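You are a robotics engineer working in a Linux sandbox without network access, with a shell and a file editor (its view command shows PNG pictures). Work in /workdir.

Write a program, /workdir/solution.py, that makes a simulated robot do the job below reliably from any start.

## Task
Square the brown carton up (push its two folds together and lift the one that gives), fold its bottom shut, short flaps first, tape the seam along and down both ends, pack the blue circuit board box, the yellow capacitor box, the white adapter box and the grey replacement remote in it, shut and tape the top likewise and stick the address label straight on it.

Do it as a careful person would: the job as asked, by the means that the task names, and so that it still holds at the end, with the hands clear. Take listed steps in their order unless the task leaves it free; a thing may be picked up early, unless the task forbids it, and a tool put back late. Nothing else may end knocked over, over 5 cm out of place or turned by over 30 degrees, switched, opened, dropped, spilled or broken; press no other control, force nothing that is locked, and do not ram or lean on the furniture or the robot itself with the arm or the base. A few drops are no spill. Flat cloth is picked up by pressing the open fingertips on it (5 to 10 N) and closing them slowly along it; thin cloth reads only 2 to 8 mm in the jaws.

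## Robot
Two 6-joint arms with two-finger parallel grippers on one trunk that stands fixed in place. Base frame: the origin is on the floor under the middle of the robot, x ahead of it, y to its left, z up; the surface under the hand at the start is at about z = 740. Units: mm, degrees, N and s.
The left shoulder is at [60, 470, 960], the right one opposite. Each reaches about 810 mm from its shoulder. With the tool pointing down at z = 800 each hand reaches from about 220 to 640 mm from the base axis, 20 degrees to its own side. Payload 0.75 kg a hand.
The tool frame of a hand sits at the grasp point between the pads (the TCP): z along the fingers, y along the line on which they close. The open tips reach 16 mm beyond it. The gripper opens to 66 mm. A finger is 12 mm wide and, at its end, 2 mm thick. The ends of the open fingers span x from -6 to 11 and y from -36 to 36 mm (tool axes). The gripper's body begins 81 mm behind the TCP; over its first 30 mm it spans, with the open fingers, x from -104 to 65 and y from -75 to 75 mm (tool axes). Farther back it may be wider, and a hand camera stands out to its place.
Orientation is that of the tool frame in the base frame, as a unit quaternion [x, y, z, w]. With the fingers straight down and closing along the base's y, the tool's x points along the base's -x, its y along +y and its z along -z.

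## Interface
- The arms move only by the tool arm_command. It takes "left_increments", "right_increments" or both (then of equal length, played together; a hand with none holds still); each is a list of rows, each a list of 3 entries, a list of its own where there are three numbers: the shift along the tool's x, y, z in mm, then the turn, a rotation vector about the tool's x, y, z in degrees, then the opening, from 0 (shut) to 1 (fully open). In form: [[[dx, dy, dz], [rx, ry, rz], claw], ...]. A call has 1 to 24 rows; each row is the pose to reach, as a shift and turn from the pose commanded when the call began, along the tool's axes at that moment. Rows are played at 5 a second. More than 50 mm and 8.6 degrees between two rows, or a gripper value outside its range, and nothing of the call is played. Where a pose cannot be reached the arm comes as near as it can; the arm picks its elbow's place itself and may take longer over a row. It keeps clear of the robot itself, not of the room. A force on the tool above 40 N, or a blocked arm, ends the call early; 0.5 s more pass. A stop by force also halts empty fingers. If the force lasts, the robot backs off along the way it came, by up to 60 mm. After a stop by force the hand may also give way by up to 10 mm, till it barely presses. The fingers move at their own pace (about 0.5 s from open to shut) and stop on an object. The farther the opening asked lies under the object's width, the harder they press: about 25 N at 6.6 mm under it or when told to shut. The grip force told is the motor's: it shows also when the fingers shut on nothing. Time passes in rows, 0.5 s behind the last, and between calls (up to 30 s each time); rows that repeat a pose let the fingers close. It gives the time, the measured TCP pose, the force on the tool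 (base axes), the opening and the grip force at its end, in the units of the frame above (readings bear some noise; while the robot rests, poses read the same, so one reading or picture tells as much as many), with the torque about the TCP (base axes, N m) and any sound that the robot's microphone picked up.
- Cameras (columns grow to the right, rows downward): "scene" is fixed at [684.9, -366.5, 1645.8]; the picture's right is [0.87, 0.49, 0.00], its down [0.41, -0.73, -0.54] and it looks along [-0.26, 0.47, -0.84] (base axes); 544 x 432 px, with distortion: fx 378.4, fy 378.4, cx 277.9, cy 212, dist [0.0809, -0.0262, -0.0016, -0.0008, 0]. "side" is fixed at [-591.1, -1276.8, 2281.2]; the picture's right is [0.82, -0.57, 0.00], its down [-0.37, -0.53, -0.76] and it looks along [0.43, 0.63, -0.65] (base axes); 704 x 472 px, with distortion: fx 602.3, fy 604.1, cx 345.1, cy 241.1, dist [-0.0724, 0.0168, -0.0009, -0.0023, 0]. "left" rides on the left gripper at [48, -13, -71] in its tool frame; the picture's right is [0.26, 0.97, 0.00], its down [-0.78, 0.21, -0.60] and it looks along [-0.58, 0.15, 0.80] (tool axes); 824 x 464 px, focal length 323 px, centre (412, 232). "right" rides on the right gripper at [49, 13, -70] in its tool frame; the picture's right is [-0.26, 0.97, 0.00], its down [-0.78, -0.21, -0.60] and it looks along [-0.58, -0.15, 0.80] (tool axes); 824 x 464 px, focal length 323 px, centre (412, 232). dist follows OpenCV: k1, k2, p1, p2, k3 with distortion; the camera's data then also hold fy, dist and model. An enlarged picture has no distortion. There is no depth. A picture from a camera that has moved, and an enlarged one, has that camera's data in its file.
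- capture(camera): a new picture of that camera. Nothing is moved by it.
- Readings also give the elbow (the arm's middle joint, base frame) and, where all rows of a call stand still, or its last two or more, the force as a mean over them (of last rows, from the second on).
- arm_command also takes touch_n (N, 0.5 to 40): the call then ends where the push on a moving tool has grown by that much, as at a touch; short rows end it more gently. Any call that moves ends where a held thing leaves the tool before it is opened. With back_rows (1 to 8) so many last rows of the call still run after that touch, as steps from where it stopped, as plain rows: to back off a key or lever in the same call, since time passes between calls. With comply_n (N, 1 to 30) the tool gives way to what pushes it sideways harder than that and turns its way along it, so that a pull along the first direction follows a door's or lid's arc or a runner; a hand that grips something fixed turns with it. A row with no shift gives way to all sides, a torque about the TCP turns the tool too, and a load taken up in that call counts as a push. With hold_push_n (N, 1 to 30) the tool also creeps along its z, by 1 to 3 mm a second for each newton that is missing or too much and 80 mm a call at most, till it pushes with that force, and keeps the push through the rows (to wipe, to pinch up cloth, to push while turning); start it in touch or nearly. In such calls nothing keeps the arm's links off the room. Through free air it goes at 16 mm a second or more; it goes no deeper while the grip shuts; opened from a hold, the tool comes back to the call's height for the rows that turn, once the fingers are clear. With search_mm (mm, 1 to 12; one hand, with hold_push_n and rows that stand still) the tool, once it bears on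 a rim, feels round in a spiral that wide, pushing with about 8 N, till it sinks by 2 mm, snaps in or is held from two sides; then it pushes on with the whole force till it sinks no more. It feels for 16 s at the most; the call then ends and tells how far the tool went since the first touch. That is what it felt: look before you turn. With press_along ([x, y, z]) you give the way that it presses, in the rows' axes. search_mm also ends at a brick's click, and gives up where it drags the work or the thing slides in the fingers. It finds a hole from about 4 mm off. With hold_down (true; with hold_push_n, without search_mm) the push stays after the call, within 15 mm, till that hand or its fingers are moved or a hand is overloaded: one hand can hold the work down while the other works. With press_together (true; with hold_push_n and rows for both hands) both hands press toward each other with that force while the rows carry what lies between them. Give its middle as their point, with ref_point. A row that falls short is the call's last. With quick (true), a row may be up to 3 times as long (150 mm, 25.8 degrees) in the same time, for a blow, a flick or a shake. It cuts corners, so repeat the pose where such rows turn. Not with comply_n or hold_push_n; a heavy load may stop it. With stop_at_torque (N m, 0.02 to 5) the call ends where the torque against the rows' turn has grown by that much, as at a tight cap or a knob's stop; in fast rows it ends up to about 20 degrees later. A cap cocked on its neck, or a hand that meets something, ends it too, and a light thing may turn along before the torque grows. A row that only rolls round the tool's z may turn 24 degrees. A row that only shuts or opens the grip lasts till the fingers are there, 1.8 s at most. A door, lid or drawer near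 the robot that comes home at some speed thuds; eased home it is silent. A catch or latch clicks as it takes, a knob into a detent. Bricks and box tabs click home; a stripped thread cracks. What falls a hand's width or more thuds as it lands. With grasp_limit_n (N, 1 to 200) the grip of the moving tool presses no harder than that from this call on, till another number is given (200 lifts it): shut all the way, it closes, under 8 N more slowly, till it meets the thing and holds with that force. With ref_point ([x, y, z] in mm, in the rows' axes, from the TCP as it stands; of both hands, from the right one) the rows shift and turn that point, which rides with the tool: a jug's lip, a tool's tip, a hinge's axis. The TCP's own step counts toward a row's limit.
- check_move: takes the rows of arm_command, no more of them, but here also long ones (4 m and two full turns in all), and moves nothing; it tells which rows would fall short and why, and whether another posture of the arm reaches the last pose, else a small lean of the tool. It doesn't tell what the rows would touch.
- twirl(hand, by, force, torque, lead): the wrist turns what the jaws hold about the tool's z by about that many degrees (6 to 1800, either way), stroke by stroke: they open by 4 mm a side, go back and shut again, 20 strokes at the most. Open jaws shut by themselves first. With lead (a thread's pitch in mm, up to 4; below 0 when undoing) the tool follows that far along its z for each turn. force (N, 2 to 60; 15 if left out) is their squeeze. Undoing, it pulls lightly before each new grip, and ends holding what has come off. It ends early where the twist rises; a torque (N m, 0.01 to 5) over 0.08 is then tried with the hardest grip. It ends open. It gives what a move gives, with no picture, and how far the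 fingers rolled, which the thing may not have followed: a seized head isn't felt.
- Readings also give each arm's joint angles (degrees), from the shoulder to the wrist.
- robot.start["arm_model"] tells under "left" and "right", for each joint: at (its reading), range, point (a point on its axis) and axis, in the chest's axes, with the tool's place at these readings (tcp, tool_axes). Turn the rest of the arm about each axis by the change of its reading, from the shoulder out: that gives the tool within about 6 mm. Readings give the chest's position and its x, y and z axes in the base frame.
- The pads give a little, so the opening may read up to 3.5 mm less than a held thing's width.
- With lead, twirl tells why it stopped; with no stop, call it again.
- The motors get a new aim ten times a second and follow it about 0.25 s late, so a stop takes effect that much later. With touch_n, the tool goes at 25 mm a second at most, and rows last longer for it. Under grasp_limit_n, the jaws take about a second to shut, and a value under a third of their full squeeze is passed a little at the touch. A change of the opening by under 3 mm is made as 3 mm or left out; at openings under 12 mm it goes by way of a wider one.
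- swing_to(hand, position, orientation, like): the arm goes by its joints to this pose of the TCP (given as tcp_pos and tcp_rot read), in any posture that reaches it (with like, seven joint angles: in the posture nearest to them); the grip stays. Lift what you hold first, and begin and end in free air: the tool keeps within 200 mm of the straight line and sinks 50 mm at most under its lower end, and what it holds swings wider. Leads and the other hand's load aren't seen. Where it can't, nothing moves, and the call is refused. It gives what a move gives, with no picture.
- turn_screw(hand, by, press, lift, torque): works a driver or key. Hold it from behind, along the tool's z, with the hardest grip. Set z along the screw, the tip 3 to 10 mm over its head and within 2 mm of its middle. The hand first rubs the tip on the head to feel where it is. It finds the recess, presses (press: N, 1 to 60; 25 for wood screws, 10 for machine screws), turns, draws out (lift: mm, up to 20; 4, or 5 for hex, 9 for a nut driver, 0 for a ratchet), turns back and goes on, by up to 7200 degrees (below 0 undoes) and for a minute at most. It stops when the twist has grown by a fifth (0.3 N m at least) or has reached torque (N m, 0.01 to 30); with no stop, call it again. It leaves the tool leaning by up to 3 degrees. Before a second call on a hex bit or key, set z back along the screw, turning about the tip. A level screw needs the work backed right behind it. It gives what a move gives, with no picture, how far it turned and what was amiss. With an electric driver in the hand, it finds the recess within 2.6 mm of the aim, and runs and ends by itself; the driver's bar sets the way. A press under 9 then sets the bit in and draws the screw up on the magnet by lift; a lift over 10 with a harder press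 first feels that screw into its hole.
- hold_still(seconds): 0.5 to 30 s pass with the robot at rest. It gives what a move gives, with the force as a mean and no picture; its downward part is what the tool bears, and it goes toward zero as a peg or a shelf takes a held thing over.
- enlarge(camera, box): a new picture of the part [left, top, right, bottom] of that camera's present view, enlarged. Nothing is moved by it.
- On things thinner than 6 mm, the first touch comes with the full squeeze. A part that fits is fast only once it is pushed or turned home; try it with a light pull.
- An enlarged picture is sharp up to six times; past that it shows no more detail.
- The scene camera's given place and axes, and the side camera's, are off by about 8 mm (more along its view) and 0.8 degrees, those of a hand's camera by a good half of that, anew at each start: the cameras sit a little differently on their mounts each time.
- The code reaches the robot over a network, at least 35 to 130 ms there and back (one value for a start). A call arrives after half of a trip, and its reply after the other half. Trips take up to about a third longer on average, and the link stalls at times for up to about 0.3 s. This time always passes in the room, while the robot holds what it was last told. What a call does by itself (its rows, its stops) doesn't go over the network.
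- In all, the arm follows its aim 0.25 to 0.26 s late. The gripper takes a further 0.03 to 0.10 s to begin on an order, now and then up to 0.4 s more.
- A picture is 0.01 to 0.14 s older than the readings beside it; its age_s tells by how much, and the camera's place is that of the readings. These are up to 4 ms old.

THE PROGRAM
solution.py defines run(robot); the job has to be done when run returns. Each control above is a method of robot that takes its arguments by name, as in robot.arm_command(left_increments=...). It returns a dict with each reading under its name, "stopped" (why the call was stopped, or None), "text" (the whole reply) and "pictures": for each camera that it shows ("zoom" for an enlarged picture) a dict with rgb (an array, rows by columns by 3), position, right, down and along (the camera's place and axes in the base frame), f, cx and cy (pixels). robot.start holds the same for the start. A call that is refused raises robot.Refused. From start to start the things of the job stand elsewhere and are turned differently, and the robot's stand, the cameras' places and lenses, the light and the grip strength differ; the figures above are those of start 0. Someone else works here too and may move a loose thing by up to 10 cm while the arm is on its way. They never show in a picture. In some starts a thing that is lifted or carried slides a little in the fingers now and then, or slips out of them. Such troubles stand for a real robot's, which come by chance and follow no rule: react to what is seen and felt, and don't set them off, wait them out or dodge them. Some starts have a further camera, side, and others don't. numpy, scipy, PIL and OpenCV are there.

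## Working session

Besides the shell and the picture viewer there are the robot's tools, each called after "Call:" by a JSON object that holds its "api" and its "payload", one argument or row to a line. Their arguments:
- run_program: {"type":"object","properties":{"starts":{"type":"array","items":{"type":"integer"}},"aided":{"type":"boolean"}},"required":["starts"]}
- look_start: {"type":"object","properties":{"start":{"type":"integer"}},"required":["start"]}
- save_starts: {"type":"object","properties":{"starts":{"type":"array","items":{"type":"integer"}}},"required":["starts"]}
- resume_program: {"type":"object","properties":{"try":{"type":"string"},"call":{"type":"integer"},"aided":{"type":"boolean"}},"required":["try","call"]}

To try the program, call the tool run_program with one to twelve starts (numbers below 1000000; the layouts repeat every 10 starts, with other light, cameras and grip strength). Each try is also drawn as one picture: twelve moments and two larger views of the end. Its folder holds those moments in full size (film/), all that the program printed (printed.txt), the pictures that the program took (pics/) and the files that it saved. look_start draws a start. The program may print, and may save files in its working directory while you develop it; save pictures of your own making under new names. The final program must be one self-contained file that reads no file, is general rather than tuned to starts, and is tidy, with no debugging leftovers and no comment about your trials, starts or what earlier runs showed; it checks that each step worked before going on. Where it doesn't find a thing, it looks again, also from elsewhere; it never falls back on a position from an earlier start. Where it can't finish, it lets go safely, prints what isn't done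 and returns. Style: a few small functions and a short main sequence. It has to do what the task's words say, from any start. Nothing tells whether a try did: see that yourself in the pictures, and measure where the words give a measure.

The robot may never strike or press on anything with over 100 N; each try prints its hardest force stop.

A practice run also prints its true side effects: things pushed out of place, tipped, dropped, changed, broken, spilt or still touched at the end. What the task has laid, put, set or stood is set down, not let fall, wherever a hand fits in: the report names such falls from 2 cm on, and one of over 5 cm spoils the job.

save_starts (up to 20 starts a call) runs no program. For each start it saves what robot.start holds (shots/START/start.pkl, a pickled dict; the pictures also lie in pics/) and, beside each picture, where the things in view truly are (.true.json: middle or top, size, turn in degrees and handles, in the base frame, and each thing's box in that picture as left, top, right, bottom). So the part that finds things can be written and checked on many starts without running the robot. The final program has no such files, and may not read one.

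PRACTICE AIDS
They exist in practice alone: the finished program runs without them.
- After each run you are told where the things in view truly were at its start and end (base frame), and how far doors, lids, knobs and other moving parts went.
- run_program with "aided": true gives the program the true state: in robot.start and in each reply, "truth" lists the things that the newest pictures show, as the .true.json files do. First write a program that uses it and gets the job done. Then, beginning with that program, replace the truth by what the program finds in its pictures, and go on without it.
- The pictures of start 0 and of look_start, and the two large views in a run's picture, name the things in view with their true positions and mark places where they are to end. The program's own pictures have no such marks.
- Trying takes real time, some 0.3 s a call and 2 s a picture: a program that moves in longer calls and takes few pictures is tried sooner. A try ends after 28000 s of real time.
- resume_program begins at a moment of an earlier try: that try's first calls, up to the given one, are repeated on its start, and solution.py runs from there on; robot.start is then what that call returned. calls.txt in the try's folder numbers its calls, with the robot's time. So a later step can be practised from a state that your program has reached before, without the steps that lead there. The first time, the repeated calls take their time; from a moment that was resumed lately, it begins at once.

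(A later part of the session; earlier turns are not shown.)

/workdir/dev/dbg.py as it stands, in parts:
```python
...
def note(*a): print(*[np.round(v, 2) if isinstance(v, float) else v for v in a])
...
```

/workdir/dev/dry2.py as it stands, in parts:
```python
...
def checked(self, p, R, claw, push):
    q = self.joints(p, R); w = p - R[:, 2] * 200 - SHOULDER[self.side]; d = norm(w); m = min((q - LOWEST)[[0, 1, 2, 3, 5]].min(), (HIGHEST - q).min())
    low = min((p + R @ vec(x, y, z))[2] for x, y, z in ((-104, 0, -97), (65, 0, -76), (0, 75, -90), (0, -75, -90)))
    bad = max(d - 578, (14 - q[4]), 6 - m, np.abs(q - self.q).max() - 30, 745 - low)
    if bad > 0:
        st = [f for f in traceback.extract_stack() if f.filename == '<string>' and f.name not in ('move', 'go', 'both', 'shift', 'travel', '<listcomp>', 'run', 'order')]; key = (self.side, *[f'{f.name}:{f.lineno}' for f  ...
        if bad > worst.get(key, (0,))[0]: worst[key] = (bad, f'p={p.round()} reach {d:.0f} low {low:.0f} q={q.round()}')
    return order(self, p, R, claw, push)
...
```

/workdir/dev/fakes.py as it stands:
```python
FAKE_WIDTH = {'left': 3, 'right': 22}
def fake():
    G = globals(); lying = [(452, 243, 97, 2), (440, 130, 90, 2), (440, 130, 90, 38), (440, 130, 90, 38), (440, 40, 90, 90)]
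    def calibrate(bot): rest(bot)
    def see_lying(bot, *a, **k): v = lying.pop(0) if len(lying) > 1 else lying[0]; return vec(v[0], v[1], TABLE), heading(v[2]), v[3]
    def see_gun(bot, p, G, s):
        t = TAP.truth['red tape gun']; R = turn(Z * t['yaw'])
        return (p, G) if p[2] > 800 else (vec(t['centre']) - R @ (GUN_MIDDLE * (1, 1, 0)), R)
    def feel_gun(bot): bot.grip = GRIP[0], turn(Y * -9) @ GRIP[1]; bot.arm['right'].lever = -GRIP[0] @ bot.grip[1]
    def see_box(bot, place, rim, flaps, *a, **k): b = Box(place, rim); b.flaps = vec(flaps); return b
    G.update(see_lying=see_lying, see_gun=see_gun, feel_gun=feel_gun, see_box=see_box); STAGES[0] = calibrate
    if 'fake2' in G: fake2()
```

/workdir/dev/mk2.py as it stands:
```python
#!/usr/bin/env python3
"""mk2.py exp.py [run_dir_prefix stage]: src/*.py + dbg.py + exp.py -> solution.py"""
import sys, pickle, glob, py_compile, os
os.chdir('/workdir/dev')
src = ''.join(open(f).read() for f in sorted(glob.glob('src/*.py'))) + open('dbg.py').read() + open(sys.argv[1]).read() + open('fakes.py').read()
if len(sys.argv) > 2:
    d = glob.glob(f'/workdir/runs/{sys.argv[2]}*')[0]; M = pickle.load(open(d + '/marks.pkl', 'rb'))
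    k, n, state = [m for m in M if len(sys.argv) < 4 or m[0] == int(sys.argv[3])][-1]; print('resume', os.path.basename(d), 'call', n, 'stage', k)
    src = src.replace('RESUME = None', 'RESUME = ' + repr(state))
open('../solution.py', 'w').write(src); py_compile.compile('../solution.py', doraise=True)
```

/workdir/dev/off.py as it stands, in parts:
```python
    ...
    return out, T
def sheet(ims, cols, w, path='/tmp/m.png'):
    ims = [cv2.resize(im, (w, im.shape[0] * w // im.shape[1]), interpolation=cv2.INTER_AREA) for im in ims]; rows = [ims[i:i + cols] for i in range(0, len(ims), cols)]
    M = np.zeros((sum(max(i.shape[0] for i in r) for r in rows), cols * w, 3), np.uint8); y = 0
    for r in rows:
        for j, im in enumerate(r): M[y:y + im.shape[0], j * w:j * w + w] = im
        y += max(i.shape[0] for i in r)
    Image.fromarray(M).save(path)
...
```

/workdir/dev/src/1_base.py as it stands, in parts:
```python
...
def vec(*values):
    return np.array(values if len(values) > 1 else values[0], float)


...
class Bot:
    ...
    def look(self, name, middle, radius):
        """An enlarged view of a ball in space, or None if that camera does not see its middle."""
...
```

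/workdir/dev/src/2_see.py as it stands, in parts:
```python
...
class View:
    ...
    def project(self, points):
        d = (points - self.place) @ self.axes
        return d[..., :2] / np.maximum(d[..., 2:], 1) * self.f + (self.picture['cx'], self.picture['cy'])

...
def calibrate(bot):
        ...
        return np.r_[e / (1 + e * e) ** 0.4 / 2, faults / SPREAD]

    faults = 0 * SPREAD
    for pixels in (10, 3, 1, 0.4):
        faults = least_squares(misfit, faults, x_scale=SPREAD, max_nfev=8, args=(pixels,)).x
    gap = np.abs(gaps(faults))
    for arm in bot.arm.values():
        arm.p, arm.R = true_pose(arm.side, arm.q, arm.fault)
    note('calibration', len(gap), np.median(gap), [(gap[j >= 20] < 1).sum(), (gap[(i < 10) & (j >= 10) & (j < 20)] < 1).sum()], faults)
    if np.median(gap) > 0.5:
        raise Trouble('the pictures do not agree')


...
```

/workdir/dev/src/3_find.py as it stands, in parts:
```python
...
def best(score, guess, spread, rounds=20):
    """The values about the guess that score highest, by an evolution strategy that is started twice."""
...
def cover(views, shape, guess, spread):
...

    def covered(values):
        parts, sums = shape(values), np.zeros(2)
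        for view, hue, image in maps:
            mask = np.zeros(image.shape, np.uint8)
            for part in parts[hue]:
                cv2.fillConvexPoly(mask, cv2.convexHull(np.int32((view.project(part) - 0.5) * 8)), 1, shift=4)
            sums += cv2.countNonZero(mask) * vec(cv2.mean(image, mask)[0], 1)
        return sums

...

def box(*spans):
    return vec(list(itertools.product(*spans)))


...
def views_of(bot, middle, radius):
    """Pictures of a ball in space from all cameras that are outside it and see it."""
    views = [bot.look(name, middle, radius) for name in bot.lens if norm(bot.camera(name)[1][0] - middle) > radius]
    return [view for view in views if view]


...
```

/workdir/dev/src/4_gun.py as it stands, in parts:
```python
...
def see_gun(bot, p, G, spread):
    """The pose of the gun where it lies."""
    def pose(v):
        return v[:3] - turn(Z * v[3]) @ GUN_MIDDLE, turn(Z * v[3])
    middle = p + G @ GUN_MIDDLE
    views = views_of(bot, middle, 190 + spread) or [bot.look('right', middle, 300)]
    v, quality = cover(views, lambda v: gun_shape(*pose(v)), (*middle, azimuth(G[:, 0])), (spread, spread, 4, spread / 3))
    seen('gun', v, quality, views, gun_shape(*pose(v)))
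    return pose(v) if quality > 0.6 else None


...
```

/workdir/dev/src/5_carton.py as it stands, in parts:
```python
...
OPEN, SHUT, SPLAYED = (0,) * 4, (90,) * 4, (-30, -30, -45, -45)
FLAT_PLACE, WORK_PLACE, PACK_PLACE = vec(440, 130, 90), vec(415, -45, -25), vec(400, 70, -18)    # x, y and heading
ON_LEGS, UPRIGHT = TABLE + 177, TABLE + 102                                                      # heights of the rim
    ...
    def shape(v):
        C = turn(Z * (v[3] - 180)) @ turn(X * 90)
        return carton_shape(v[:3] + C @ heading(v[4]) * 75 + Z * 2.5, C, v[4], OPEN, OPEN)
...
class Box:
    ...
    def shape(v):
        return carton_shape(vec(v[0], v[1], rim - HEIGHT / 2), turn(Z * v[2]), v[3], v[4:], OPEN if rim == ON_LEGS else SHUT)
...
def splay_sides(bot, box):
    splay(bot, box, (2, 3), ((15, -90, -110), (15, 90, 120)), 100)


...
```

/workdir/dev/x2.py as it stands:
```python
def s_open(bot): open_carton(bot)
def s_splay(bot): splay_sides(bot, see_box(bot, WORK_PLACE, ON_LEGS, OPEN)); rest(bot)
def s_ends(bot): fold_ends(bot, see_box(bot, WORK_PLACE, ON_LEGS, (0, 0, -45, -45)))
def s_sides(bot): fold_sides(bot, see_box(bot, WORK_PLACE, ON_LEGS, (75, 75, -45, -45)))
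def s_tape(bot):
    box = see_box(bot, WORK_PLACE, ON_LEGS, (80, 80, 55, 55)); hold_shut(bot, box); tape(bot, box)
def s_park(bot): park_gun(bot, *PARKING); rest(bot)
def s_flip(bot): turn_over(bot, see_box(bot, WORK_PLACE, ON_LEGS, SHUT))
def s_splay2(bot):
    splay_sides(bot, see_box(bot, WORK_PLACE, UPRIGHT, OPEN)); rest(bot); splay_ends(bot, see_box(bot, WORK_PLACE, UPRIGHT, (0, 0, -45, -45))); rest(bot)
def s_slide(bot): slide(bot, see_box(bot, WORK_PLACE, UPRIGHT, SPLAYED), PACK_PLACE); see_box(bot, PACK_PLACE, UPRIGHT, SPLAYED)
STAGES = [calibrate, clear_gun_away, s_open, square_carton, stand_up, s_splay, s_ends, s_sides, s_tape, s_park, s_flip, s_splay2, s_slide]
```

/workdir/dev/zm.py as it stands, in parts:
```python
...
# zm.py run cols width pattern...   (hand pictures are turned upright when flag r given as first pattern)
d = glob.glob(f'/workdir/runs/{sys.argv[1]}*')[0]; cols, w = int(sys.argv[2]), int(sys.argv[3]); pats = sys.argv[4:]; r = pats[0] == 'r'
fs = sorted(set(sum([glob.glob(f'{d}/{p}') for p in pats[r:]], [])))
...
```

```bash
cd /workdir/dev; python3 - <<'E'
s=open('src/5_carton.py').read()
s=s.replace("((15, -90, -110), (15, 90, 120))","((38, -35, -110), (15, 90, 120))").replace("vec(415, -45, -25)","vec(415, -45, -32)")
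open('src/5_carton.py','w').write(s)
E
sed -i 's/bad = max(d - 578, (14 - q\[4\]), 6 - m, np.abs(q - self.q).max() - 30, 745 - low)/bad = max(d - 578, (14 - q[4]), 4 - m, np.abs(q - self.q).max() - 30, 735 - low)/' dry2.py; ./mk2.py x2.py; ./dry2.py 3
```

```text
right s_tape:1074 tape:664 p=[ 527. -110. 1100.] reach 581 low 1137 q=[ 39.  30.  44.  -3.  76. -23.]
right tape:679 roll:659 p=[ 209.   89. 1074.] reach 600 low 1058 q=[ 92.  49.  28. -60.  99.   8.]
right tape:682 roll:659 p=[ 174.  110. 1059.] reach 618 low 1034 q=[ 96.  61.  11. -66. 105.   2.]
right tape:685 roll:659 p=[ 173.  111. 1035.] reach 612 low 1010 q=[ 96.  63.  11. -66. 104.   4.]
right tape:687 roll:659 p=[176. 109. 999.] reach 601 low 977 q=[ 96.  59.  26. -63.  99.  14.]
left turn_over:981 close_in:968 p=[502.  94. 900.] reach 584 low 825 q=[21. 64. 42. 73. 96. 71.]
left turn_over:981 close_in:969 p=[496.  85. 880.] reach 583 low 805 q=[22. 66. 43. 73. 94. 69.]
left turn_over:981 close_in:971 p=[469.  41. 860.] reach 578 low 785 q=[27. 66. 46. 74. 88. 67.]
left s_flip:1076 turn_over:983 p=[466.  34. 922.] reach 596 low 878 q=[ 28.  70.  32.  83.  98. -58.]
left s_flip:1076 turn_over:987 p=[465.  34. 826.] reach 581 low 783 q=[  28.   70.   44.   75.   87. -115.]
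left s_flip:1076 turn_over:988 p=[465.  34. 804.] reach 585 low 761 q=[  28.   74.   42.   75.   87. -116.]
left turn_over:989 draw_back:975 p=[472.  47. 806.] reach 585 low 763 q=[  27.   74.   41.   74.   88. -116.]
left turn_over:989 draw_back:976 p=[507. 102. 826.] reach 592 low 783 q=[  20.   74.   36.   72.   95. -113.]
left draw_back:977 rest:407 p=[502. 104. 860.] reach 582 low 817 q=[  20.   68.   43.   72.   95. -113.]
left slide:993 close_in:968 p=[502.  94. 844.] reach 588 low 801 q=[  21.   71.   40.   72.   94. -113.]
left slide:993 close_in:969 p=[491.  77. 804.] reach 590 low 761 q=[  23.   76.   38.   73.   92. -115.]
left slide:993 close_in:971 p=[469.  41. 804.] reach 585 low 761 q=[  27.   74.   41.   75.   88. -116.]
left s_slide:1079 slide:995 p=[462.  42. 804.] reach 577 low 761 q=[  28.   71.   47.   75.   86. -118.]
 dry done 212 calls 594 s
```

```bash
cd /workdir/dev; sed -i 's/vec(415, -45, -32)/vec(413, -48, -25)/' src/5_carton.py; python3 - <<'E'
s=open('src/2_see.py').read()
s=s.replace("    note('calibration', len(gap), np.median(gap), [(gap[j >= 20] < 1).sum(), (gap[(i < 10) & (j >= 10) & (j < 20)] < 1).sum()], faults)\n","    note('calibration', len(gap), float(np.median(gap)), int((gap[j >= 20] < 1).sum()), int((gap[(i < 10) & (j >= 10) & (j < 20)] < 1).sum()))\n")
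open('src/2_see.py','w').write(s)
E
./mk2.py x2.py; ./dry2.py 3
```

```text
right s_ends:1071 fold_ends:914 p=[ 543. -117. 1036.] reach 586 low 1069 q=[ 29.  39.  41.  23.  81. -51.]
right s_ends:1071 fold_ends:915 p=[ 543. -117. 1026.] reach 582 low 1059 q=[ 29.  38.  44.  23.  79. -52.]
right s_ends:1071 fold_ends:918 p=[ 501.  -71. 1043.] reach 583 low 1079 q=[ 36.  37.  43.  20.  80. -44.]
right s_tape:1074 tape:664 p=[ 532.  -99. 1100.] reach 590 low 1137 q=[ 38.  34.  38.   1.  79. -30.]
right s_tape:1074 tape:666 p=[ 533.  -99. 1090.] reach 586 low 1127 q=[ 38.  33.  41.   1.  76. -31.]
right tape:671 roll:659 p=[ 516.  -92. 1095.] reach 582 low 1133 q=[ 39.  31.  43.   1.  76. -29.]
 dry done 212 calls 596 s
```

Call:
{"api": "run_program", "payload": {
  "starts": [3],
  "aided": true
}}

```text
start 3: the program ran to its end; ended at 203 s after 127 calls; force stops 0; side effects: so gun is still touched; picture: runs/056_start3/film.png
truly, at the start (base frame, mm): brown carton middle [421.0, 206.0, 742.0], turned -83.0 degrees; blue circuit board box middle [353.0, 543.0, 753.0], turned 30.0 degrees; brown carton inside top [376.0, 201.0, 818.0], turned -83.0 degrees; yellow capacitor box middle [340.0, 414.0, 755.0], turned -103.0 degrees; white adapter box middle [496.0, 416.0, 757.0], turned -49.0 degrees; grey replacement remote middle [451.0, -303.0, 749.0], turned -15.0 degrees; address label middle [614.0, 496.0, 815.0], turned -73.0 degrees; brown carton back bottom flap middle [350.0, 47.0, 751.0], turned to 0.0 degrees (shut 90.0, open 0.0); brown carton back wall middle [438.0, 58.0, 751.0], turned to 178.0 degrees (shut 90.0, open 0.0); brown carton right wall middle [442.0, 23.0, 744.0], turned to 2.0 degrees (shut 90.0, open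 0.0); brown carton front bottom flap middle [332.0, 196.0, 742.0], turned to 0.0 degrees (shut 90.0, open 0.0); brown carton left bottom flap middle [332.0, 231.0, 748.0], turned to 0.0 degrees (shut 90.0, open 0.0); red tape gun middle [466.0, -152.0, 769.0], turned 0.0 degrees; brown carton back top flap middle [526.0, 68.0, 751.0], turned to 0.0 degrees (shut 90.0, open 0.0); brown carton left wall middle [417.0, 241.0, 748.0], turned to 2.0 degrees (shut 90.0, open 0.0); brown carton front top flap middle [509.0, 217.0, 742.0], turned to 0.0 degrees (shut 90.0, open 0.0)
truly, at the end (base frame, mm): blue circuit board box middle [353.0, 543.0, 753.0], turned 30.0 degrees; brown carton inside top [376.0, 201.0, 818.0], turned -83.0 degrees; yellow capacitor box middle [340.0, 414.0, 755.0], turned -103.0 degrees; white adapter box middle [496.0, 416.0, 757.0], turned -49.0 degrees; grey replacement remote middle [451.0, -303.0, 749.0], turned -15.0 degrees; address label middle [614.0, 496.0, 815.0], turned -73.0 degrees; red tape gun middle [11.0, -142.0, 862.0], turned 20.0 degrees; brown carton left wall middle [417.0, 241.0, 748.0], turned to 2.0 degrees (shut 90.0, open 0.0); brown carton left bottom flap middle [332.0, 231.0, 748.0], turned to 0.0 degrees (shut 90.0, open 0.0); brown carton left top flap middle [501.0, 251.0, 748.0], turned to 0.0 degrees (shut 90.0, open 0.0); brown carton front bottom flap middle [332.0, 196.0, 742.0], turned to 0.0 degrees (shut 90.0, open 0.0); brown carton front top flap middle [509.0, 217.0, 742.0], turned to 0.0 degrees (shut 90.0, open 0.0); brown carton back wall middle [438.0, 58.0, 751.0], turned to 178.0 degrees (shut 90.0, open 0.0); brown carton back bottom flap middle [350.0, 47.0, 751.0], turned to 0.0 degrees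 (shut 90.0, open 0.0); label feeder middle [638.0, 504.0, 777.0], turned -73.0 degrees; brown carton back top flap middle [526.0, 68.0, 751.0], turned to 0.0 degrees (shut 90.0, open 0.0)
truly, parts that move: brown carton back bottom flap turns from 90 (shut) to 0 (open) degrees: 0 at the start, 0 to 0 on the way, 0 at the end; brown carton back wall turns from 90 (shut) to 0 (open) degrees: 178 at the start, 178 to 178 on the way, 178 at the end; brown carton right wall turns from 90 (shut) to 0 (open) degrees: 2 at the start, 2 to 2 on the way, 2 at the end; brown carton front bottom flap turns from 90 (shut) to 0 (open) degrees: 0 at the start, 0 to 0 on the way, 0 at the end; brown carton left bottom flap turns from 90 (shut) to 0 (open) degrees: 0 at the start, 0 to 0 on the way, 0 at the end; brown carton back top flap turns from 90 (shut) to 0 (open) degrees: 0 at the start, 0 to 0 on the way, 0 at the end; brown carton left wall turns from 90 (shut) to 0 (open) degrees: 2 at the start, 2 to 2 on the way, 2 at the end; brown carton front top flap turns from 90 (shut) to 0 (open) degrees: 0 at the start, 0 to 0 on the way, 0 at the end
calibration 19035 0.18 3389 4316
1 150s gun [ 474.1 -148.7  796.9    1. ] q0.85 3 | red ta[ 466 -152  769]y0.0t0
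2 180s gun [ 473.9 -148.8  796.9    0. ] q0.82 2 | red ta[ 466 -152  769]y0.0t0
3 194s held [-192.7   34.1    0.6    0.5   -0.8    0.3] q0.77 2 | red ta[  13 -141  941]y21.0t2
4 203s gun [  17.5 -140.2  889.3   20.6] q0.50 2 | red ta[  11 -142  862]y20.0t0
TROUBLE at stage 1 202.7 the tape gun does not lie where it was put
```

```bash
cd /workdir/dev; cat > sh.py <<'E'
#!/usr/bin/env python3
"""sh.py RUN height k1 k2 ...: montage of the debug pictures k of a run"""
import sys, glob, cv2, numpy as np
d = sorted(glob.glob(f'/workdir/runs/{sys.argv[1]}*'))[0]; h = int(sys.argv[2]); ims = []
for k in sys.argv[3:]:
    for f in glob.glob(f'{d}/{int(k):03d}_*.jpg'):
        im = cv2.imread(f); im = cv2.resize(im, (im.shape[1] * h // im.shape[0], h), interpolation=cv2.INTER_AREA); cv2.putText(im, f.split('/')[-1][:-4], (3, 14), 0, .5, (0, 255, 255), 1); ims.append(im)
rows = [[]]
for im in ims:
    if sum(i.shape[1] for i in rows[-1]) + im.shape[1] > 1650 and rows[-1]: rows.append([])
    rows[-1].append(im)
rows = [np.hstack(r) for r in rows]; w = max(r.shape[1] for r in rows)
cv2.imwrite('/tmp/m.png', np.vstack([np.pad(r, ((0, 0), (0, w - r.shape[1]), (0, 0))) for r in rows]))
E
chmod +x sh.py; ./sh.py 056 300 3 4
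```

```text
(no output)
```

View /tmp/m.png

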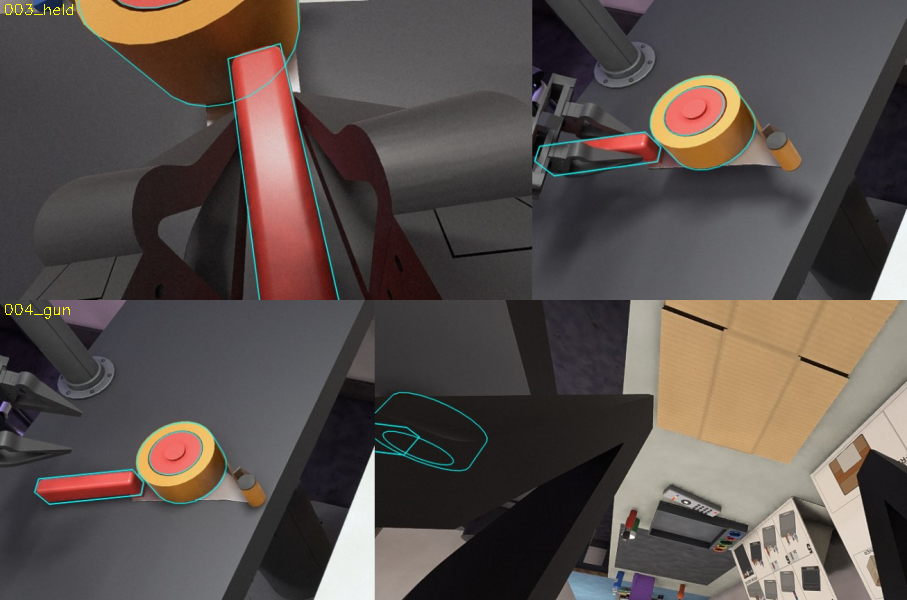

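```bash
cd /workdir/dev; python3 - <<'E'
s=open('src/3_find.py').read()
a=s.index('    def covered(values)'); b=s.index('def box(')
s=s[:a]+'''    def covered(values, measure=np.asarray):
        parts, total = shape(values), 0
        for view, hue, image in maps:
            mask = np.zeros(image.shape, np.uint8)
            for part in parts[hue]:
                cv2.fillConvexPoly(mask, cv2.convexHull(np.int32((view.project(part) - 0.5) * 8)), 1, shift=4)
            total += cv2.countNonZero(mask) * cv2.mean(measure(image), mask)[0]
        return total

    values = best(lambda v: covered(v) - 30 * norm((v - guess) / spread) ** 2, guess, spread)
    return values, covered(values) / (1 + covered(values, np.abs))


'''+s[b:]
open('src/3_find.py','w').write(s)
s=open('src/4_gun.py').read()
s=s.replace("views = views_of(bot, middle, 190 + spread) or [bot.look('right', middle, 300)]","views = [view for name in ('scene', 'right') for view in [bot.look(name, middle, 190 + spread)] if view]")
open('src/4_gun.py','w').write(s)
E
./mk2.py x2.py
```

```text
(no output)
```

Call:
{"api": "run_program", "payload": {
  "starts": [2,3,4],
  "aided": true
}}

```text
start 2: the program ran to its end; ended at 286 s after 175 calls; force stops 0; side effects: so gun is still touched; picture: runs/057_start2/film.png
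truly, at the start (base frame, mm): blue circuit board box middle [407.0, 483.0, 753.0], turned -96.0 degrees; brown carton inside top [460.0, 241.0, 818.0], turned -111.0 degrees; yellow capacitor box middle [521.0, 541.0, 755.0], turned 51.0 degrees; white adapter box middle [526.0, 425.0, 757.0], turned -94.0 degrees; grey replacement remote middle [469.0, -316.0, 749.0], turned 173.0 degrees; address label middle [679.0, 530.0, 815.0], turned -93.0 degrees; brown carton right bottom flap middle [357.0, 82.0, 744.0], turned to -0.0 degrees (shut 90.0, open 0.0); brown carton back bottom flap middle [366.0, 116.0, 751.0], turned to 0.0 degrees (shut 90.0, open 0.0); brown carton right wall middle [436.0, 52.0, 744.0], turned to 2.0 degrees (shut 90.0, open 0.0); brown carton back wall middle [449.0, 85.0, 751.0], turned to 178.0 degrees (shut 90.0, open 0.0); brown carton back top flap middle [532.0, 53.0, 751.0], turned to 0.0 degrees (shut 90.0, open 0.0); brown carton front bottom flap middle [419.0, 256.0, 742.0], turned to 0.0 degrees (shut 90.0, open 0.0); red tape gun middle [502.0, -151.0, 769.0], turned 0.0 degrees; brown carton left bottom flap middle [435.0, 288.0, 748.0], turned to 0.0 degrees (shut 90.0, open 0.0); brown carton left wall middle [514.0, 258.0, 748.0], turned to 2.0 degrees (shut 90.0, open 0.0); brown carton front top flap middle [585.0, 193.0, 742.0], turned to 0.0 degrees (shut 90.0, open 0.0)
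truly, at the end (base frame, mm): blue circuit board box middle [407.0, 483.0, 753.0], turned -96.0 degrees; brown carton inside top [388.0, 137.0, 818.0], turned -102.0 degrees; yellow capacitor box middle [521.0, 541.0, 755.0], turned 51.0 degrees; white adapter box middle [526.0, 425.0, 757.0], turned -94.0 degrees; grey replacement remote middle [469.0, -316.0, 749.0], turned 173.0 degrees; address label middle [679.0, 530.0, 815.0], turned -93.0 degrees; green polish jar middle [372.0, -538.0, 769.0], turned -90.0 degrees; red screen brush middle [368.0, -478.0, 785.0], turned -90.0 degrees; brown carton left bottom flap middle [356.0, 179.0, 748.0], turned to 0.0 degrees (shut 90.0, open 0.0); brown carton left wall middle [439.0, 161.0, 748.0], turned to 2.0 degrees (shut 90.0, open 0.0); brown carton front bottom flap middle [345.0, 146.0, 742.0], turned to 0.1 degrees (shut 90.0, open 0.0); brown carton left top flap middle [522.0, 143.0, 748.0], turned to 0.0 degrees (shut 90.0, open 0.0); brown carton front top flap middle [518.0, 108.0, 742.0], turned to 0.1 degrees (shut 90.0, open 0.0); screen care caddy middle [552.0, -465.0, 755.0], turned -90.0 degrees
truly, parts that move: brown carton right bottom flap turns from 90 (shut) to 0 (open) degrees: -0 at the start, -0 to -0 on the way, 0 at the end; brown carton back bottom flap turns from 90 (shut) to 0 (open) degrees: 0 at the start, 0 to 0 on the way, 0 at the end; brown carton right wall turns from 90 (shut) to 0 (open) degrees: 2 at the start, 2 to 2 on the way, 2 at the end; brown carton back wall turns from 90 (shut) to 0 (open) degrees: 178 at the start, 178 to 178 on the way, 178 at the end; brown carton back top flap turns from 90 (shut) to 0 (open) degrees: 0 at the start, 0 to 0 on the way,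 0 at the end; brown carton front bottom flap turns from 90 (shut) to 0 (open) degrees: 0 at the start, 0 to 0.1 on the way, 0.1 at the end; brown carton left bottom flap turns from 90 (shut) to 0 (open) degrees: 0 at the start, 0 to 0 on the way, 0 at the end; brown carton left wall turns from 90 (shut) to 0 (open) degrees: 2 at the start, 2 to 2 on the way, 2 at the end
calibration 13932 0.2 1378 3652
1 151s gun [ 510.9 -151.1  799.     1.2] q0.92 2 | red ta[ 502 -151  769]y0.0t0
2 180s gun [ 511.2 -151.6  798.9    0.3] q0.96 2 | red ta[ 502 -151  769]y0.0t0
3 194s held [-191.9   33.2    0.9    0.3    0.3   -0.4] q0.91 2 | red ta[   8 -140  940]y20.0t1
TXT 199.1 right hand out of reach, approached as far as the arm can: row 5 (row 5: the arm would meet the robot's body; short by 8.0 mm and 
4 202s gun [  17.  -139.7  888.1   20.7] q0.96 2 | red ta[   9 -141  862]y21.0t0
5 214s lying [512.2 226.1 741.5  68.7   2.1] q0.98 3 | w2
6 234s lying [441.1 122.5 740.7  75.9   2.4] q0.97 3 | c[433 126 742]y-104t0 w2 carton[755 228 873]y-91.0t0
7 251s lying [440.2 123.  740.8  76.3   2.4] q0.96 3 | c[432 127 742]y-103t0 w2
8 268s lying [438.3 123.9 741.   77.2   2.4] q0.97 3 | c[431 127 742]y-102t0 w2
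TROUBLE at stage 2 285.9 the flat carton does not slide

start 3: the program ran to its end; ended at 338 s after 213 calls; force stops 2, the hardest at 40 N; side effects: so gun is still touched; picture: runs/057_start3/film.png
truly, at the start (base frame, mm): brown carton middle [421.0, 206.0, 742.0], turned -83.0 degrees; blue circuit board box middle [353.0, 543.0, 753.0], turned 30.0 degrees; brown carton inside top [376.0, 201.0, 818.0], turned -83.0 degrees; yellow capacitor box middle [340.0, 414.0, 755.0], turned -103.0 degrees; white adapter box middle [496.0, 416.0, 757.0], turned -49.0 degrees; grey replacement remote middle [451.0, -303.0, 749.0], turned -15.0 degrees; address label middle [614.0, 496.0, 815.0], turned -73.0 degrees; brown carton back bottom flap middle [350.0, 47.0, 751.0], turned to 0.0 degrees (shut 90.0, open 0.0); brown carton back wall middle [438.0, 58.0, 751.0], turned to 178.0 degrees (shut 90.0, open 0.0); brown carton right wall middle [442.0, 23.0, 744.0], turned to 2.0 degrees (shut 90.0, open 0.0); brown carton front bottom flap middle [332.0, 196.0, 742.0], turned to 0.0 degrees (shut 90.0, open 0.0); brown carton left bottom flap middle [332.0, 231.0, 748.0], turned to 0.0 degrees (shut 90.0, open 0.0); red tape gun middle [466.0, -152.0, 769.0], turned 0.0 degrees; brown carton back top flap middle [526.0, 68.0, 751.0], turned to 0.0 degrees (shut 90.0, open 0.0); brown carton left wall middle [417.0, 241.0, 748.0], turned to 2.0 degrees (shut 90.0, open 0.0); brown carton front top flap middle [509.0, 217.0, 742.0], turned to 0.0 degrees (shut 90.0, open 0.0)
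truly, at the end (base frame, mm): blue circuit board box middle [353.0, 543.0, 753.0], turned 30.0 degrees; brown carton inside top [397.0, 119.0, 818.0], turned -82.0 degrees; yellow capacitor box middle [340.0, 414.0, 755.0], turned -103.0 degrees; white adapter box middle [496.0, 416.0, 757.0], turned -49.0 degrees; grey replacement remote middle [451.0, -303.0, 749.0], turned -15.0 degrees; address label middle [614.0, 496.0, 815.0], turned -73.0 degrees; green polish jar middle [322.0, -538.0, 769.0], turned -90.0 degrees; red screen brush middle [318.0, -478.0, 785.0], turned -90.0 degrees; brown carton left wall middle [436.0, 160.0, 748.0], turned to 2.0 degrees (shut 90.0, open 0.0); brown carton left bottom flap middle [352.0, 148.0, 748.0], turned to 0.1 degrees (shut 90.0, open 0.0); brown carton left top flap middle [520.0, 172.0, 748.0], turned to 0.1 degrees (shut 90.0, open 0.0); brown carton front bottom flap middle [353.0, 112.0, 742.0], turned to 0.2 degrees (shut 90.0, open 0.0); brown carton front top flap middle [529.0, 138.0, 742.0], turned to 0.1 degrees (shut 90.0, open 0.0); screen care caddy middle [502.0, -465.0, 755.0], turned -90.0 degrees; label feeder middle [638.0, 504.0, 777.0], turned -73.0 degrees
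truly, parts that move: brown carton back bottom flap turns from 90 (shut) to 0 (open) degrees: 0 at the start, 0 to 0.3 on the way, 0.3 at the end; brown carton back wall turns from 90 (shut) to 0 (open) degrees: 178 at the start, 177.9 to 178 on the way, 178 at the end; brown carton right wall turns from 90 (shut) to 0 (open) degrees: 2 at the start, 2 to 2.1 on the way, 2 at the end; brown carton front bottom flap turns from 90 (shut) to 0 (open) degrees: 0 at the start, 0 to 0.2 on the way, 0.2 at the end; brown carton left bottom flap turns from 90 (shut) to 0 (open) degrees: 0 at the start, 0 to 0.2 on the way, 0.1 at the end; brown carton back top flap turns from 90 (shut) to 0 (open) degrees: 0 at the start, 0 to 0.4 on the way, 0.3 at the end; brown carton left wall turns from 90 (shut) to 0 (open) degrees: 2 at the start, 2 to 2.1 on the way, 2 at the end; brown carton front top flap turns from 90 (shut) to 0 (open) degrees: 0 at the start, 0 to 0.1 on the way, 0.1 at the end
calibration 18476 0.18 3421 4197
1 150s gun [ 474.  -149.4  797.1    1.4] q0.93 2 | red ta[ 466 -152  769]y0.0t0
2 181s gun [ 473.5 -150.   798.3    0.8] q0.96 2 | red ta[ 466 -152  769]y0.0t0
3 195s held [-193.7   34.2    0.7    0.5    0.    -0.2] q0.84 2 | red ta[  13 -141  939]y20.0t1
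TXT 200.2 right hand out of reach, approached as far as the arm can: row 5 (row 5: the arm would meet the robot's body; short by 5.0 mm and 
4 203s gun [  16.  -140.9  888.4   20.5] q0.94 2 | red ta[  12 -142  862]y20.0t0
5 214s lying [426.1 212.  740.1  97.1   2.2] q0.98 3 | w2
6 230s lying [447.2 129.9 740.3  93.5   2.3] q0.96 3 | c[441 129 742]y-87t0 w2
7 248s push l:e[0 0 2]F[-9 24  7]w53 r:e[-4  4  1]F[-10 -27   4]w53 w2
8 251s lift l:e[ 0 -1  1]F[-9 23  6]w53 r:e[-3  2 -2]F[ -1 -21  -3]w53 w2
STOP 254.8 stopped in row 18 (right hand): the force on the tool passed its limit at 40 N (the readings are from after the stop); the command
9 255s up l:e[0 0 0]F[0 1 4]w53 r:e[0 0 0]F[6 3 0]w53 w2
STOP 256.4 stopped in row 5 (right hand): the force on the tool passed its limit at 40 N (the readings are from after the stop); the commande
10 267s lying [471.  166.  740.1 100.2   2.9] q0.96 3 | w2 carton[724 163 873]y-87.0t0
11 267s lying [470.9 167.4 739.9 100.3   2.2] q0.96 3 | 
12 286s lying [448.5 129.9 740.3  96.9   2.2] q0.96 3 | c[442 128 742]y-83t0 w2 carton[724 163 873]y-87.0t0
13 303s lying [446.8 127.9 740.2  97.5   2.2] q0.96 3 | c[440 128 742]y-83t0 w2
14 320s lying [445.8 128.3 740.2  98.2   2.2] q0.96 3 | c[439 127 742]y-82t0 w2
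TROUBLE at stage 2 337.6 the flat carton does not slide

start 4: the program ran to its end; ended at 1002 s after 425 calls; force stops 8, the hardest at 42 N; side effects: so gun is still touched; picture: runs/057_start4/film.png
truly, at the start (base frame, mm): brown carton middle [346.0, 217.0, 742.0], turned -85.0 degrees; blue circuit board box middle [347.0, 505.0, 753.0], turned 112.0 degrees; brown carton inside top [301.0, 213.0, 818.0], turned -85.0 degrees; yellow capacitor box middle [499.0, 377.0, 755.0], turned 68.0 degrees; white adapter box middle [491.0, 510.0, 757.0], turned -87.0 degrees; grey replacement remote middle [446.0, -279.0, 749.0], turned -151.0 degrees; address label middle [638.0, 473.0, 815.0], turned -58.0 degrees; brown carton back bottom flap middle [270.0, 60.0, 751.0], turned to 0.0 degrees (shut 90.0, open 0.0); brown carton right bottom flap middle [277.0, 25.0, 744.0], turned to -0.0 degrees (shut 90.0, open 0.0); brown carton back wall middle [359.0, 68.0, 751.0], turned to 178.0 degrees (shut 90.0, open 0.0); brown carton back top flap middle [447.0, 75.0, 751.0], turned to 0.0 degrees (shut 90.0, open 0.0); red tape gun middle [414.0, -108.0, 769.0], turned -6.0 degrees; brown carton front bottom flap middle [257.0, 209.0, 742.0], turned to 0.0 degrees (shut 90.0, open 0.0); brown carton left bottom flap middle [258.0, 245.0, 748.0], turned to 0.0 degrees (shut 90.0, open 0.0); brown carton left wall middle [343.0, 252.0, 748.0], turned to 2.0 degrees (shut 90.0, open 0.0); brown carton front top flap middle [434.0, 225.0, 742.0], turned to 0.0 degrees (shut 90.0, open 0.0)
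truly, at the end (base frame, mm): brown carton middle [443.0, 215.0, 742.0], turned -88.0 degrees; blue circuit board box middle [347.0, 505.0, 753.0], turned 112.0 degrees; brown carton inside top [399.0, 214.0, 818.0], turned -88.0 degrees; yellow capacitor box middle [521.0, 374.0, 755.0], turned 73.0 degrees; white adapter box middle [491.0, 510.0, 757.0], turned -87.0 degrees; grey replacement remote middle [446.0, -279.0, 749.0], turned -151.0 degrees; address label middle [638.0, 473.0, 815.0], turned -58.0 degrees; green polish jar middle [272.0, -538.0, 769.0], turned -90.0 degrees; red screen brush middle [268.0, -478.0, 785.0], turned -90.0 degrees; brown carton left bottom flap middle [357.0, 254.0, 774.0], turned to -0.7 degrees (shut 90.0, open 0.0); brown carton left wall middle [442.0, 257.0, 774.0], turned to 22.0 degrees (shut 90.0, open 0.0); brown carton left top flap middle [527.0, 259.0, 773.0], turned to 0.2 degrees (shut 90.0, open 0.0); brown carton front bottom flap middle [354.0, 213.0, 742.0], turned to 0.8 degrees (shut 90.0, open 0.0); brown carton back bottom flap middle [358.0, 74.0, 802.0], turned to -0.3 degrees (shut 90.0, open 0.0); brown carton back wall middle [447.0, 76.0, 802.0], turned to 158.0 degrees (shut 90.0, open 0.0); screen care caddy middle [452.0, -465.0, 755.0], turned -90.0 degrees
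truly, parts that move: brown carton back bottom flap turns from 90 (shut) to 0 (open) degrees: 0 at the start, -0.4 to 0 on the way, -0.3 at the end; brown carton right bottom flap turns from 90 (shut) to 0 (open) degrees: -0 at the start, -0 to 0.8 on the way, 0.5 at the end; brown carton back wall turns from 90 (shut) to 0 (open) degrees: 178 at the start, 93.1 to 178 on the way, 158 at the end; brown carton back top flap turns from 90 (shut) to 0 (open) degrees: 0 at the start, -1.2 to 0 on the way, -0.8 at the end; brown carton front bottom flap turns from 90 (shut) to 0 (open) degrees: 0 at the start, 0 to 1.3 on the way, 0.8 at the end; brown carton left bottom flap turns from 90 (shut) to 0 (open) degrees: 0 at the start, -0.9 to 0 on the way, -0.7 at the end; brown carton left wall turns from 90 (shut) to 0 (open) degrees: 2 at the start, 2 to 86.9 on the way, 22 at the end; brown carton front top flap turns from 90 (shut) to 0 (open) degrees: 0 at the start, 0 to 0.2 on the way, 0 at the end
r:e[-14  31   8]F[-1 -1 -4]w53 w2
22 381s up l:e[ 1 -4  2]F[2 2 7]w53 r:e[-2  5  5]F[-8 -7  1]w53 w2
23 397s lying [441.  109.  740.2  91.7   2.3] q0.96 3 | c[438 116 742]y-88t0 w2 carton[692 150 873]y-91.0t0
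24 397s lying [441.3 108.8 740.3  91.7   2.1] q0.96 3 | c[438 116 742]y-88t0 carton[692 150 873]y-91.0t0
25 415s lying [439.5 126.6 739.9  90.4   2.2] q0.96 3 | c[436 134 742]y-89t0 w2 carton[692 150 873]y-91.0t0
26 433s push l:e[ 0 -4  0]F[-10  26   6]w53 r:e[0 3 5]F[ -8 -27   4]w53 w2
27 435s lift l:e[ 1 -5  0]F[-9 22  4]w53 r:e[2 6 6]F[ -1 -17  -2]w53 c[439 130 742]y-90t0 w20
28 441s up l:e[ 2 -1  1]F[2 6 5]w53 r:e[ 4 -1 11]F[ -7 -16   6]w53 c[440 132 744]y-90t1 w87
29 456s lying [445.1 126.5 739.4  89.8  31.7] q0.96 3 | c[440 132 742]y-89t0 w31
30 456s lying [445.2 126.3 739.7  89.6  31.6] q0.96 3 | c[440 132 742]y-89t0 w31
31 484s 80 l:e[7 8 1]F[-6 13 13]w53 r:e[ 2 -7 -6]F[-3 -7 10]w66 c[444  54 742]y-90t0 w72
32 490s 135 l:e[ 0  0 -2]F[ 0 -1 -4]w53 r:e[ -3 -10 -21]F[ -8 -10   3]w66 c[443 201 742]y-91t0 w36
33 568s lying [448.7 204.5 739.5  89.5  29.5] q0.96 3 | c[444 208 742]y-90t0 w29
STOP 588.3 stopped in row 8 (left hand): the force on the tool passed its limit at 40 N (the readings are from after the stop); the commanded
34 593s 80 l:e[3 2 7]F[-6  6  6]w53 r:e[-1 -2  2]F[ 9  7 -2]w66 c[446  58 742]y-90t0 w28
35 599s 135 l:e[1 1 8]F[ 0 -1 -4]w53 r:e[-1 -3  1]F[-8 -9  2]w66 c[446  58 742]y-90t0 w28
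36 678s lying [450.6  51.  739.8  90.1  26.6] q0.96 3 | c[446  58 742]y-90t0 w27 carton[692 150 873]y-91.0t0
37 702s 80 l:e[5 5 1]F[-7  8 10]w53 r:e[ 1 -7 -4]F[-10 -12  11]w66 c[447  51 742]y-89t0 w74
38 708s 135 l:e[ 3 -2  0]F[ 0  0 -5]w53 r:e[ -3  -6 -18]F[-8 -9  1]w66 c[444 204 742]y-90t0 w37
39 787s lying [448.7 208.6 739.5  90.8  28.9] q0.96 3 | c[444 211 742]y-89t0 w29
STOP 809.0 stopped in row 5 (left hand): the force on the tool passed its limit at 40 N (the readings are from after the stop); the commanded
40 809s 80 r:e[0 0 0]F[-9 -9  2]w66 c[443 207 742]y-88t0 w33
41 816s 135 r:e[ -2  -2 -10]F[-10 -10   1]w66 c[443 214 742]y-88t0 w24
42 894s lying [446.5 213.  739.9  92.7  21. ] q0.97 3 | c[443 214 742]y-88t0 w22
STOP 917.3 stopped in row 5 (left hand): the force on the tool passed its limit at 40 N (the readings are from after the stop); the commanded
43 917s 80 r:e[0 0 0]F[-8 -8  2]w66 c[443 215 742]y-88t0 w22
44 924s 135 r:e[ -3  -3 -12]F[-10 -10   2]w66 c[443 215 742]y-88t0 w22
TROUBLE at stage 3 1002.4 the carton does not stay square
```

```bash
cd /workdir/dev; grep -E "push|lift|STOP" ../runs/057_start4/printed.txt | head -12 | cut -c1-130; ./sh.py 057_start3 300 7 8 9; cp /tmp/m.png /tmp/a.png; ./sh.py 057_start4 300 28 31 32 37; python3 -c "
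import cv2,numpy as np
a,b=cv2.imread('/tmp/a.png'),cv2.imread('/tmp/m.png'); w=max(a.shape[1],b.shape[1]); cv2.imwrite('/tmp/m.png',np.vstack([np.pad(r,((0,0),(0,w-r.shape[1]),(0,0))) for r in (a,b)]))"
```

```text
STOP 219.0 stopped in row 4 (left hand): the force on the tool passed its limit at 42 N (the readings are from after the stop); th
8 261s push l:e[-3 -2  1]F[-12  24   6]w53 r:e[-3  4  1]F[-10 -26   5]w53 w2 carton[692 150 873]y-92.0t0
9 264s lift l:e[-2 -3  1]F[-7 22  5]w53 r:e[-2  1 -2]F[ -1 -20  -3]w53 w2
STOP 268.1 stopped in row 17 (right hand): the force on the tool passed its limit at 40 N (the readings are from after the stop); 
STOP 269.4 stopped in row 4 (right hand): the force on the tool passed its limit at 40 N (the readings are from after the stop); t
14 317s push l:e[ 0 -3  0]F[-12  26   6]w53 r:e[-5  3 -1]F[-10 -28   5]w53 w2 carton[692 150 873]y-92.0t0
15 320s lift l:e[ 1 -3  0]F[-10  25   4]w53 r:e[-3  1 -4]F[ -1 -19  -3]w53 w2
STOP 323.7 stopped in row 17 (right hand): the force on the tool passed its limit at 40 N (the readings are from after the stop); 
STOP 325.1 stopped in row 5 (right hand): the force on the tool passed its limit at 40 N (the readings are from after the stop); t
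20 373s push l:e[ 2 -2  0]F[-9 24  4]w53 r:e[-2  6  5]F[-10 -26   4]w53 w2 carton[692 150 873]y-91.0t0
21 376s lift l:e[ -6 -24   3]F[-6  4  3]w53 r:e[-14  31   8]F[-1 -1 -4]w53 w2
26 433s push l:e[ 0 -4  0]F[-10  26   6]w53 r:e[0 3 5]F[ -8 -27   4]w53 w2
```

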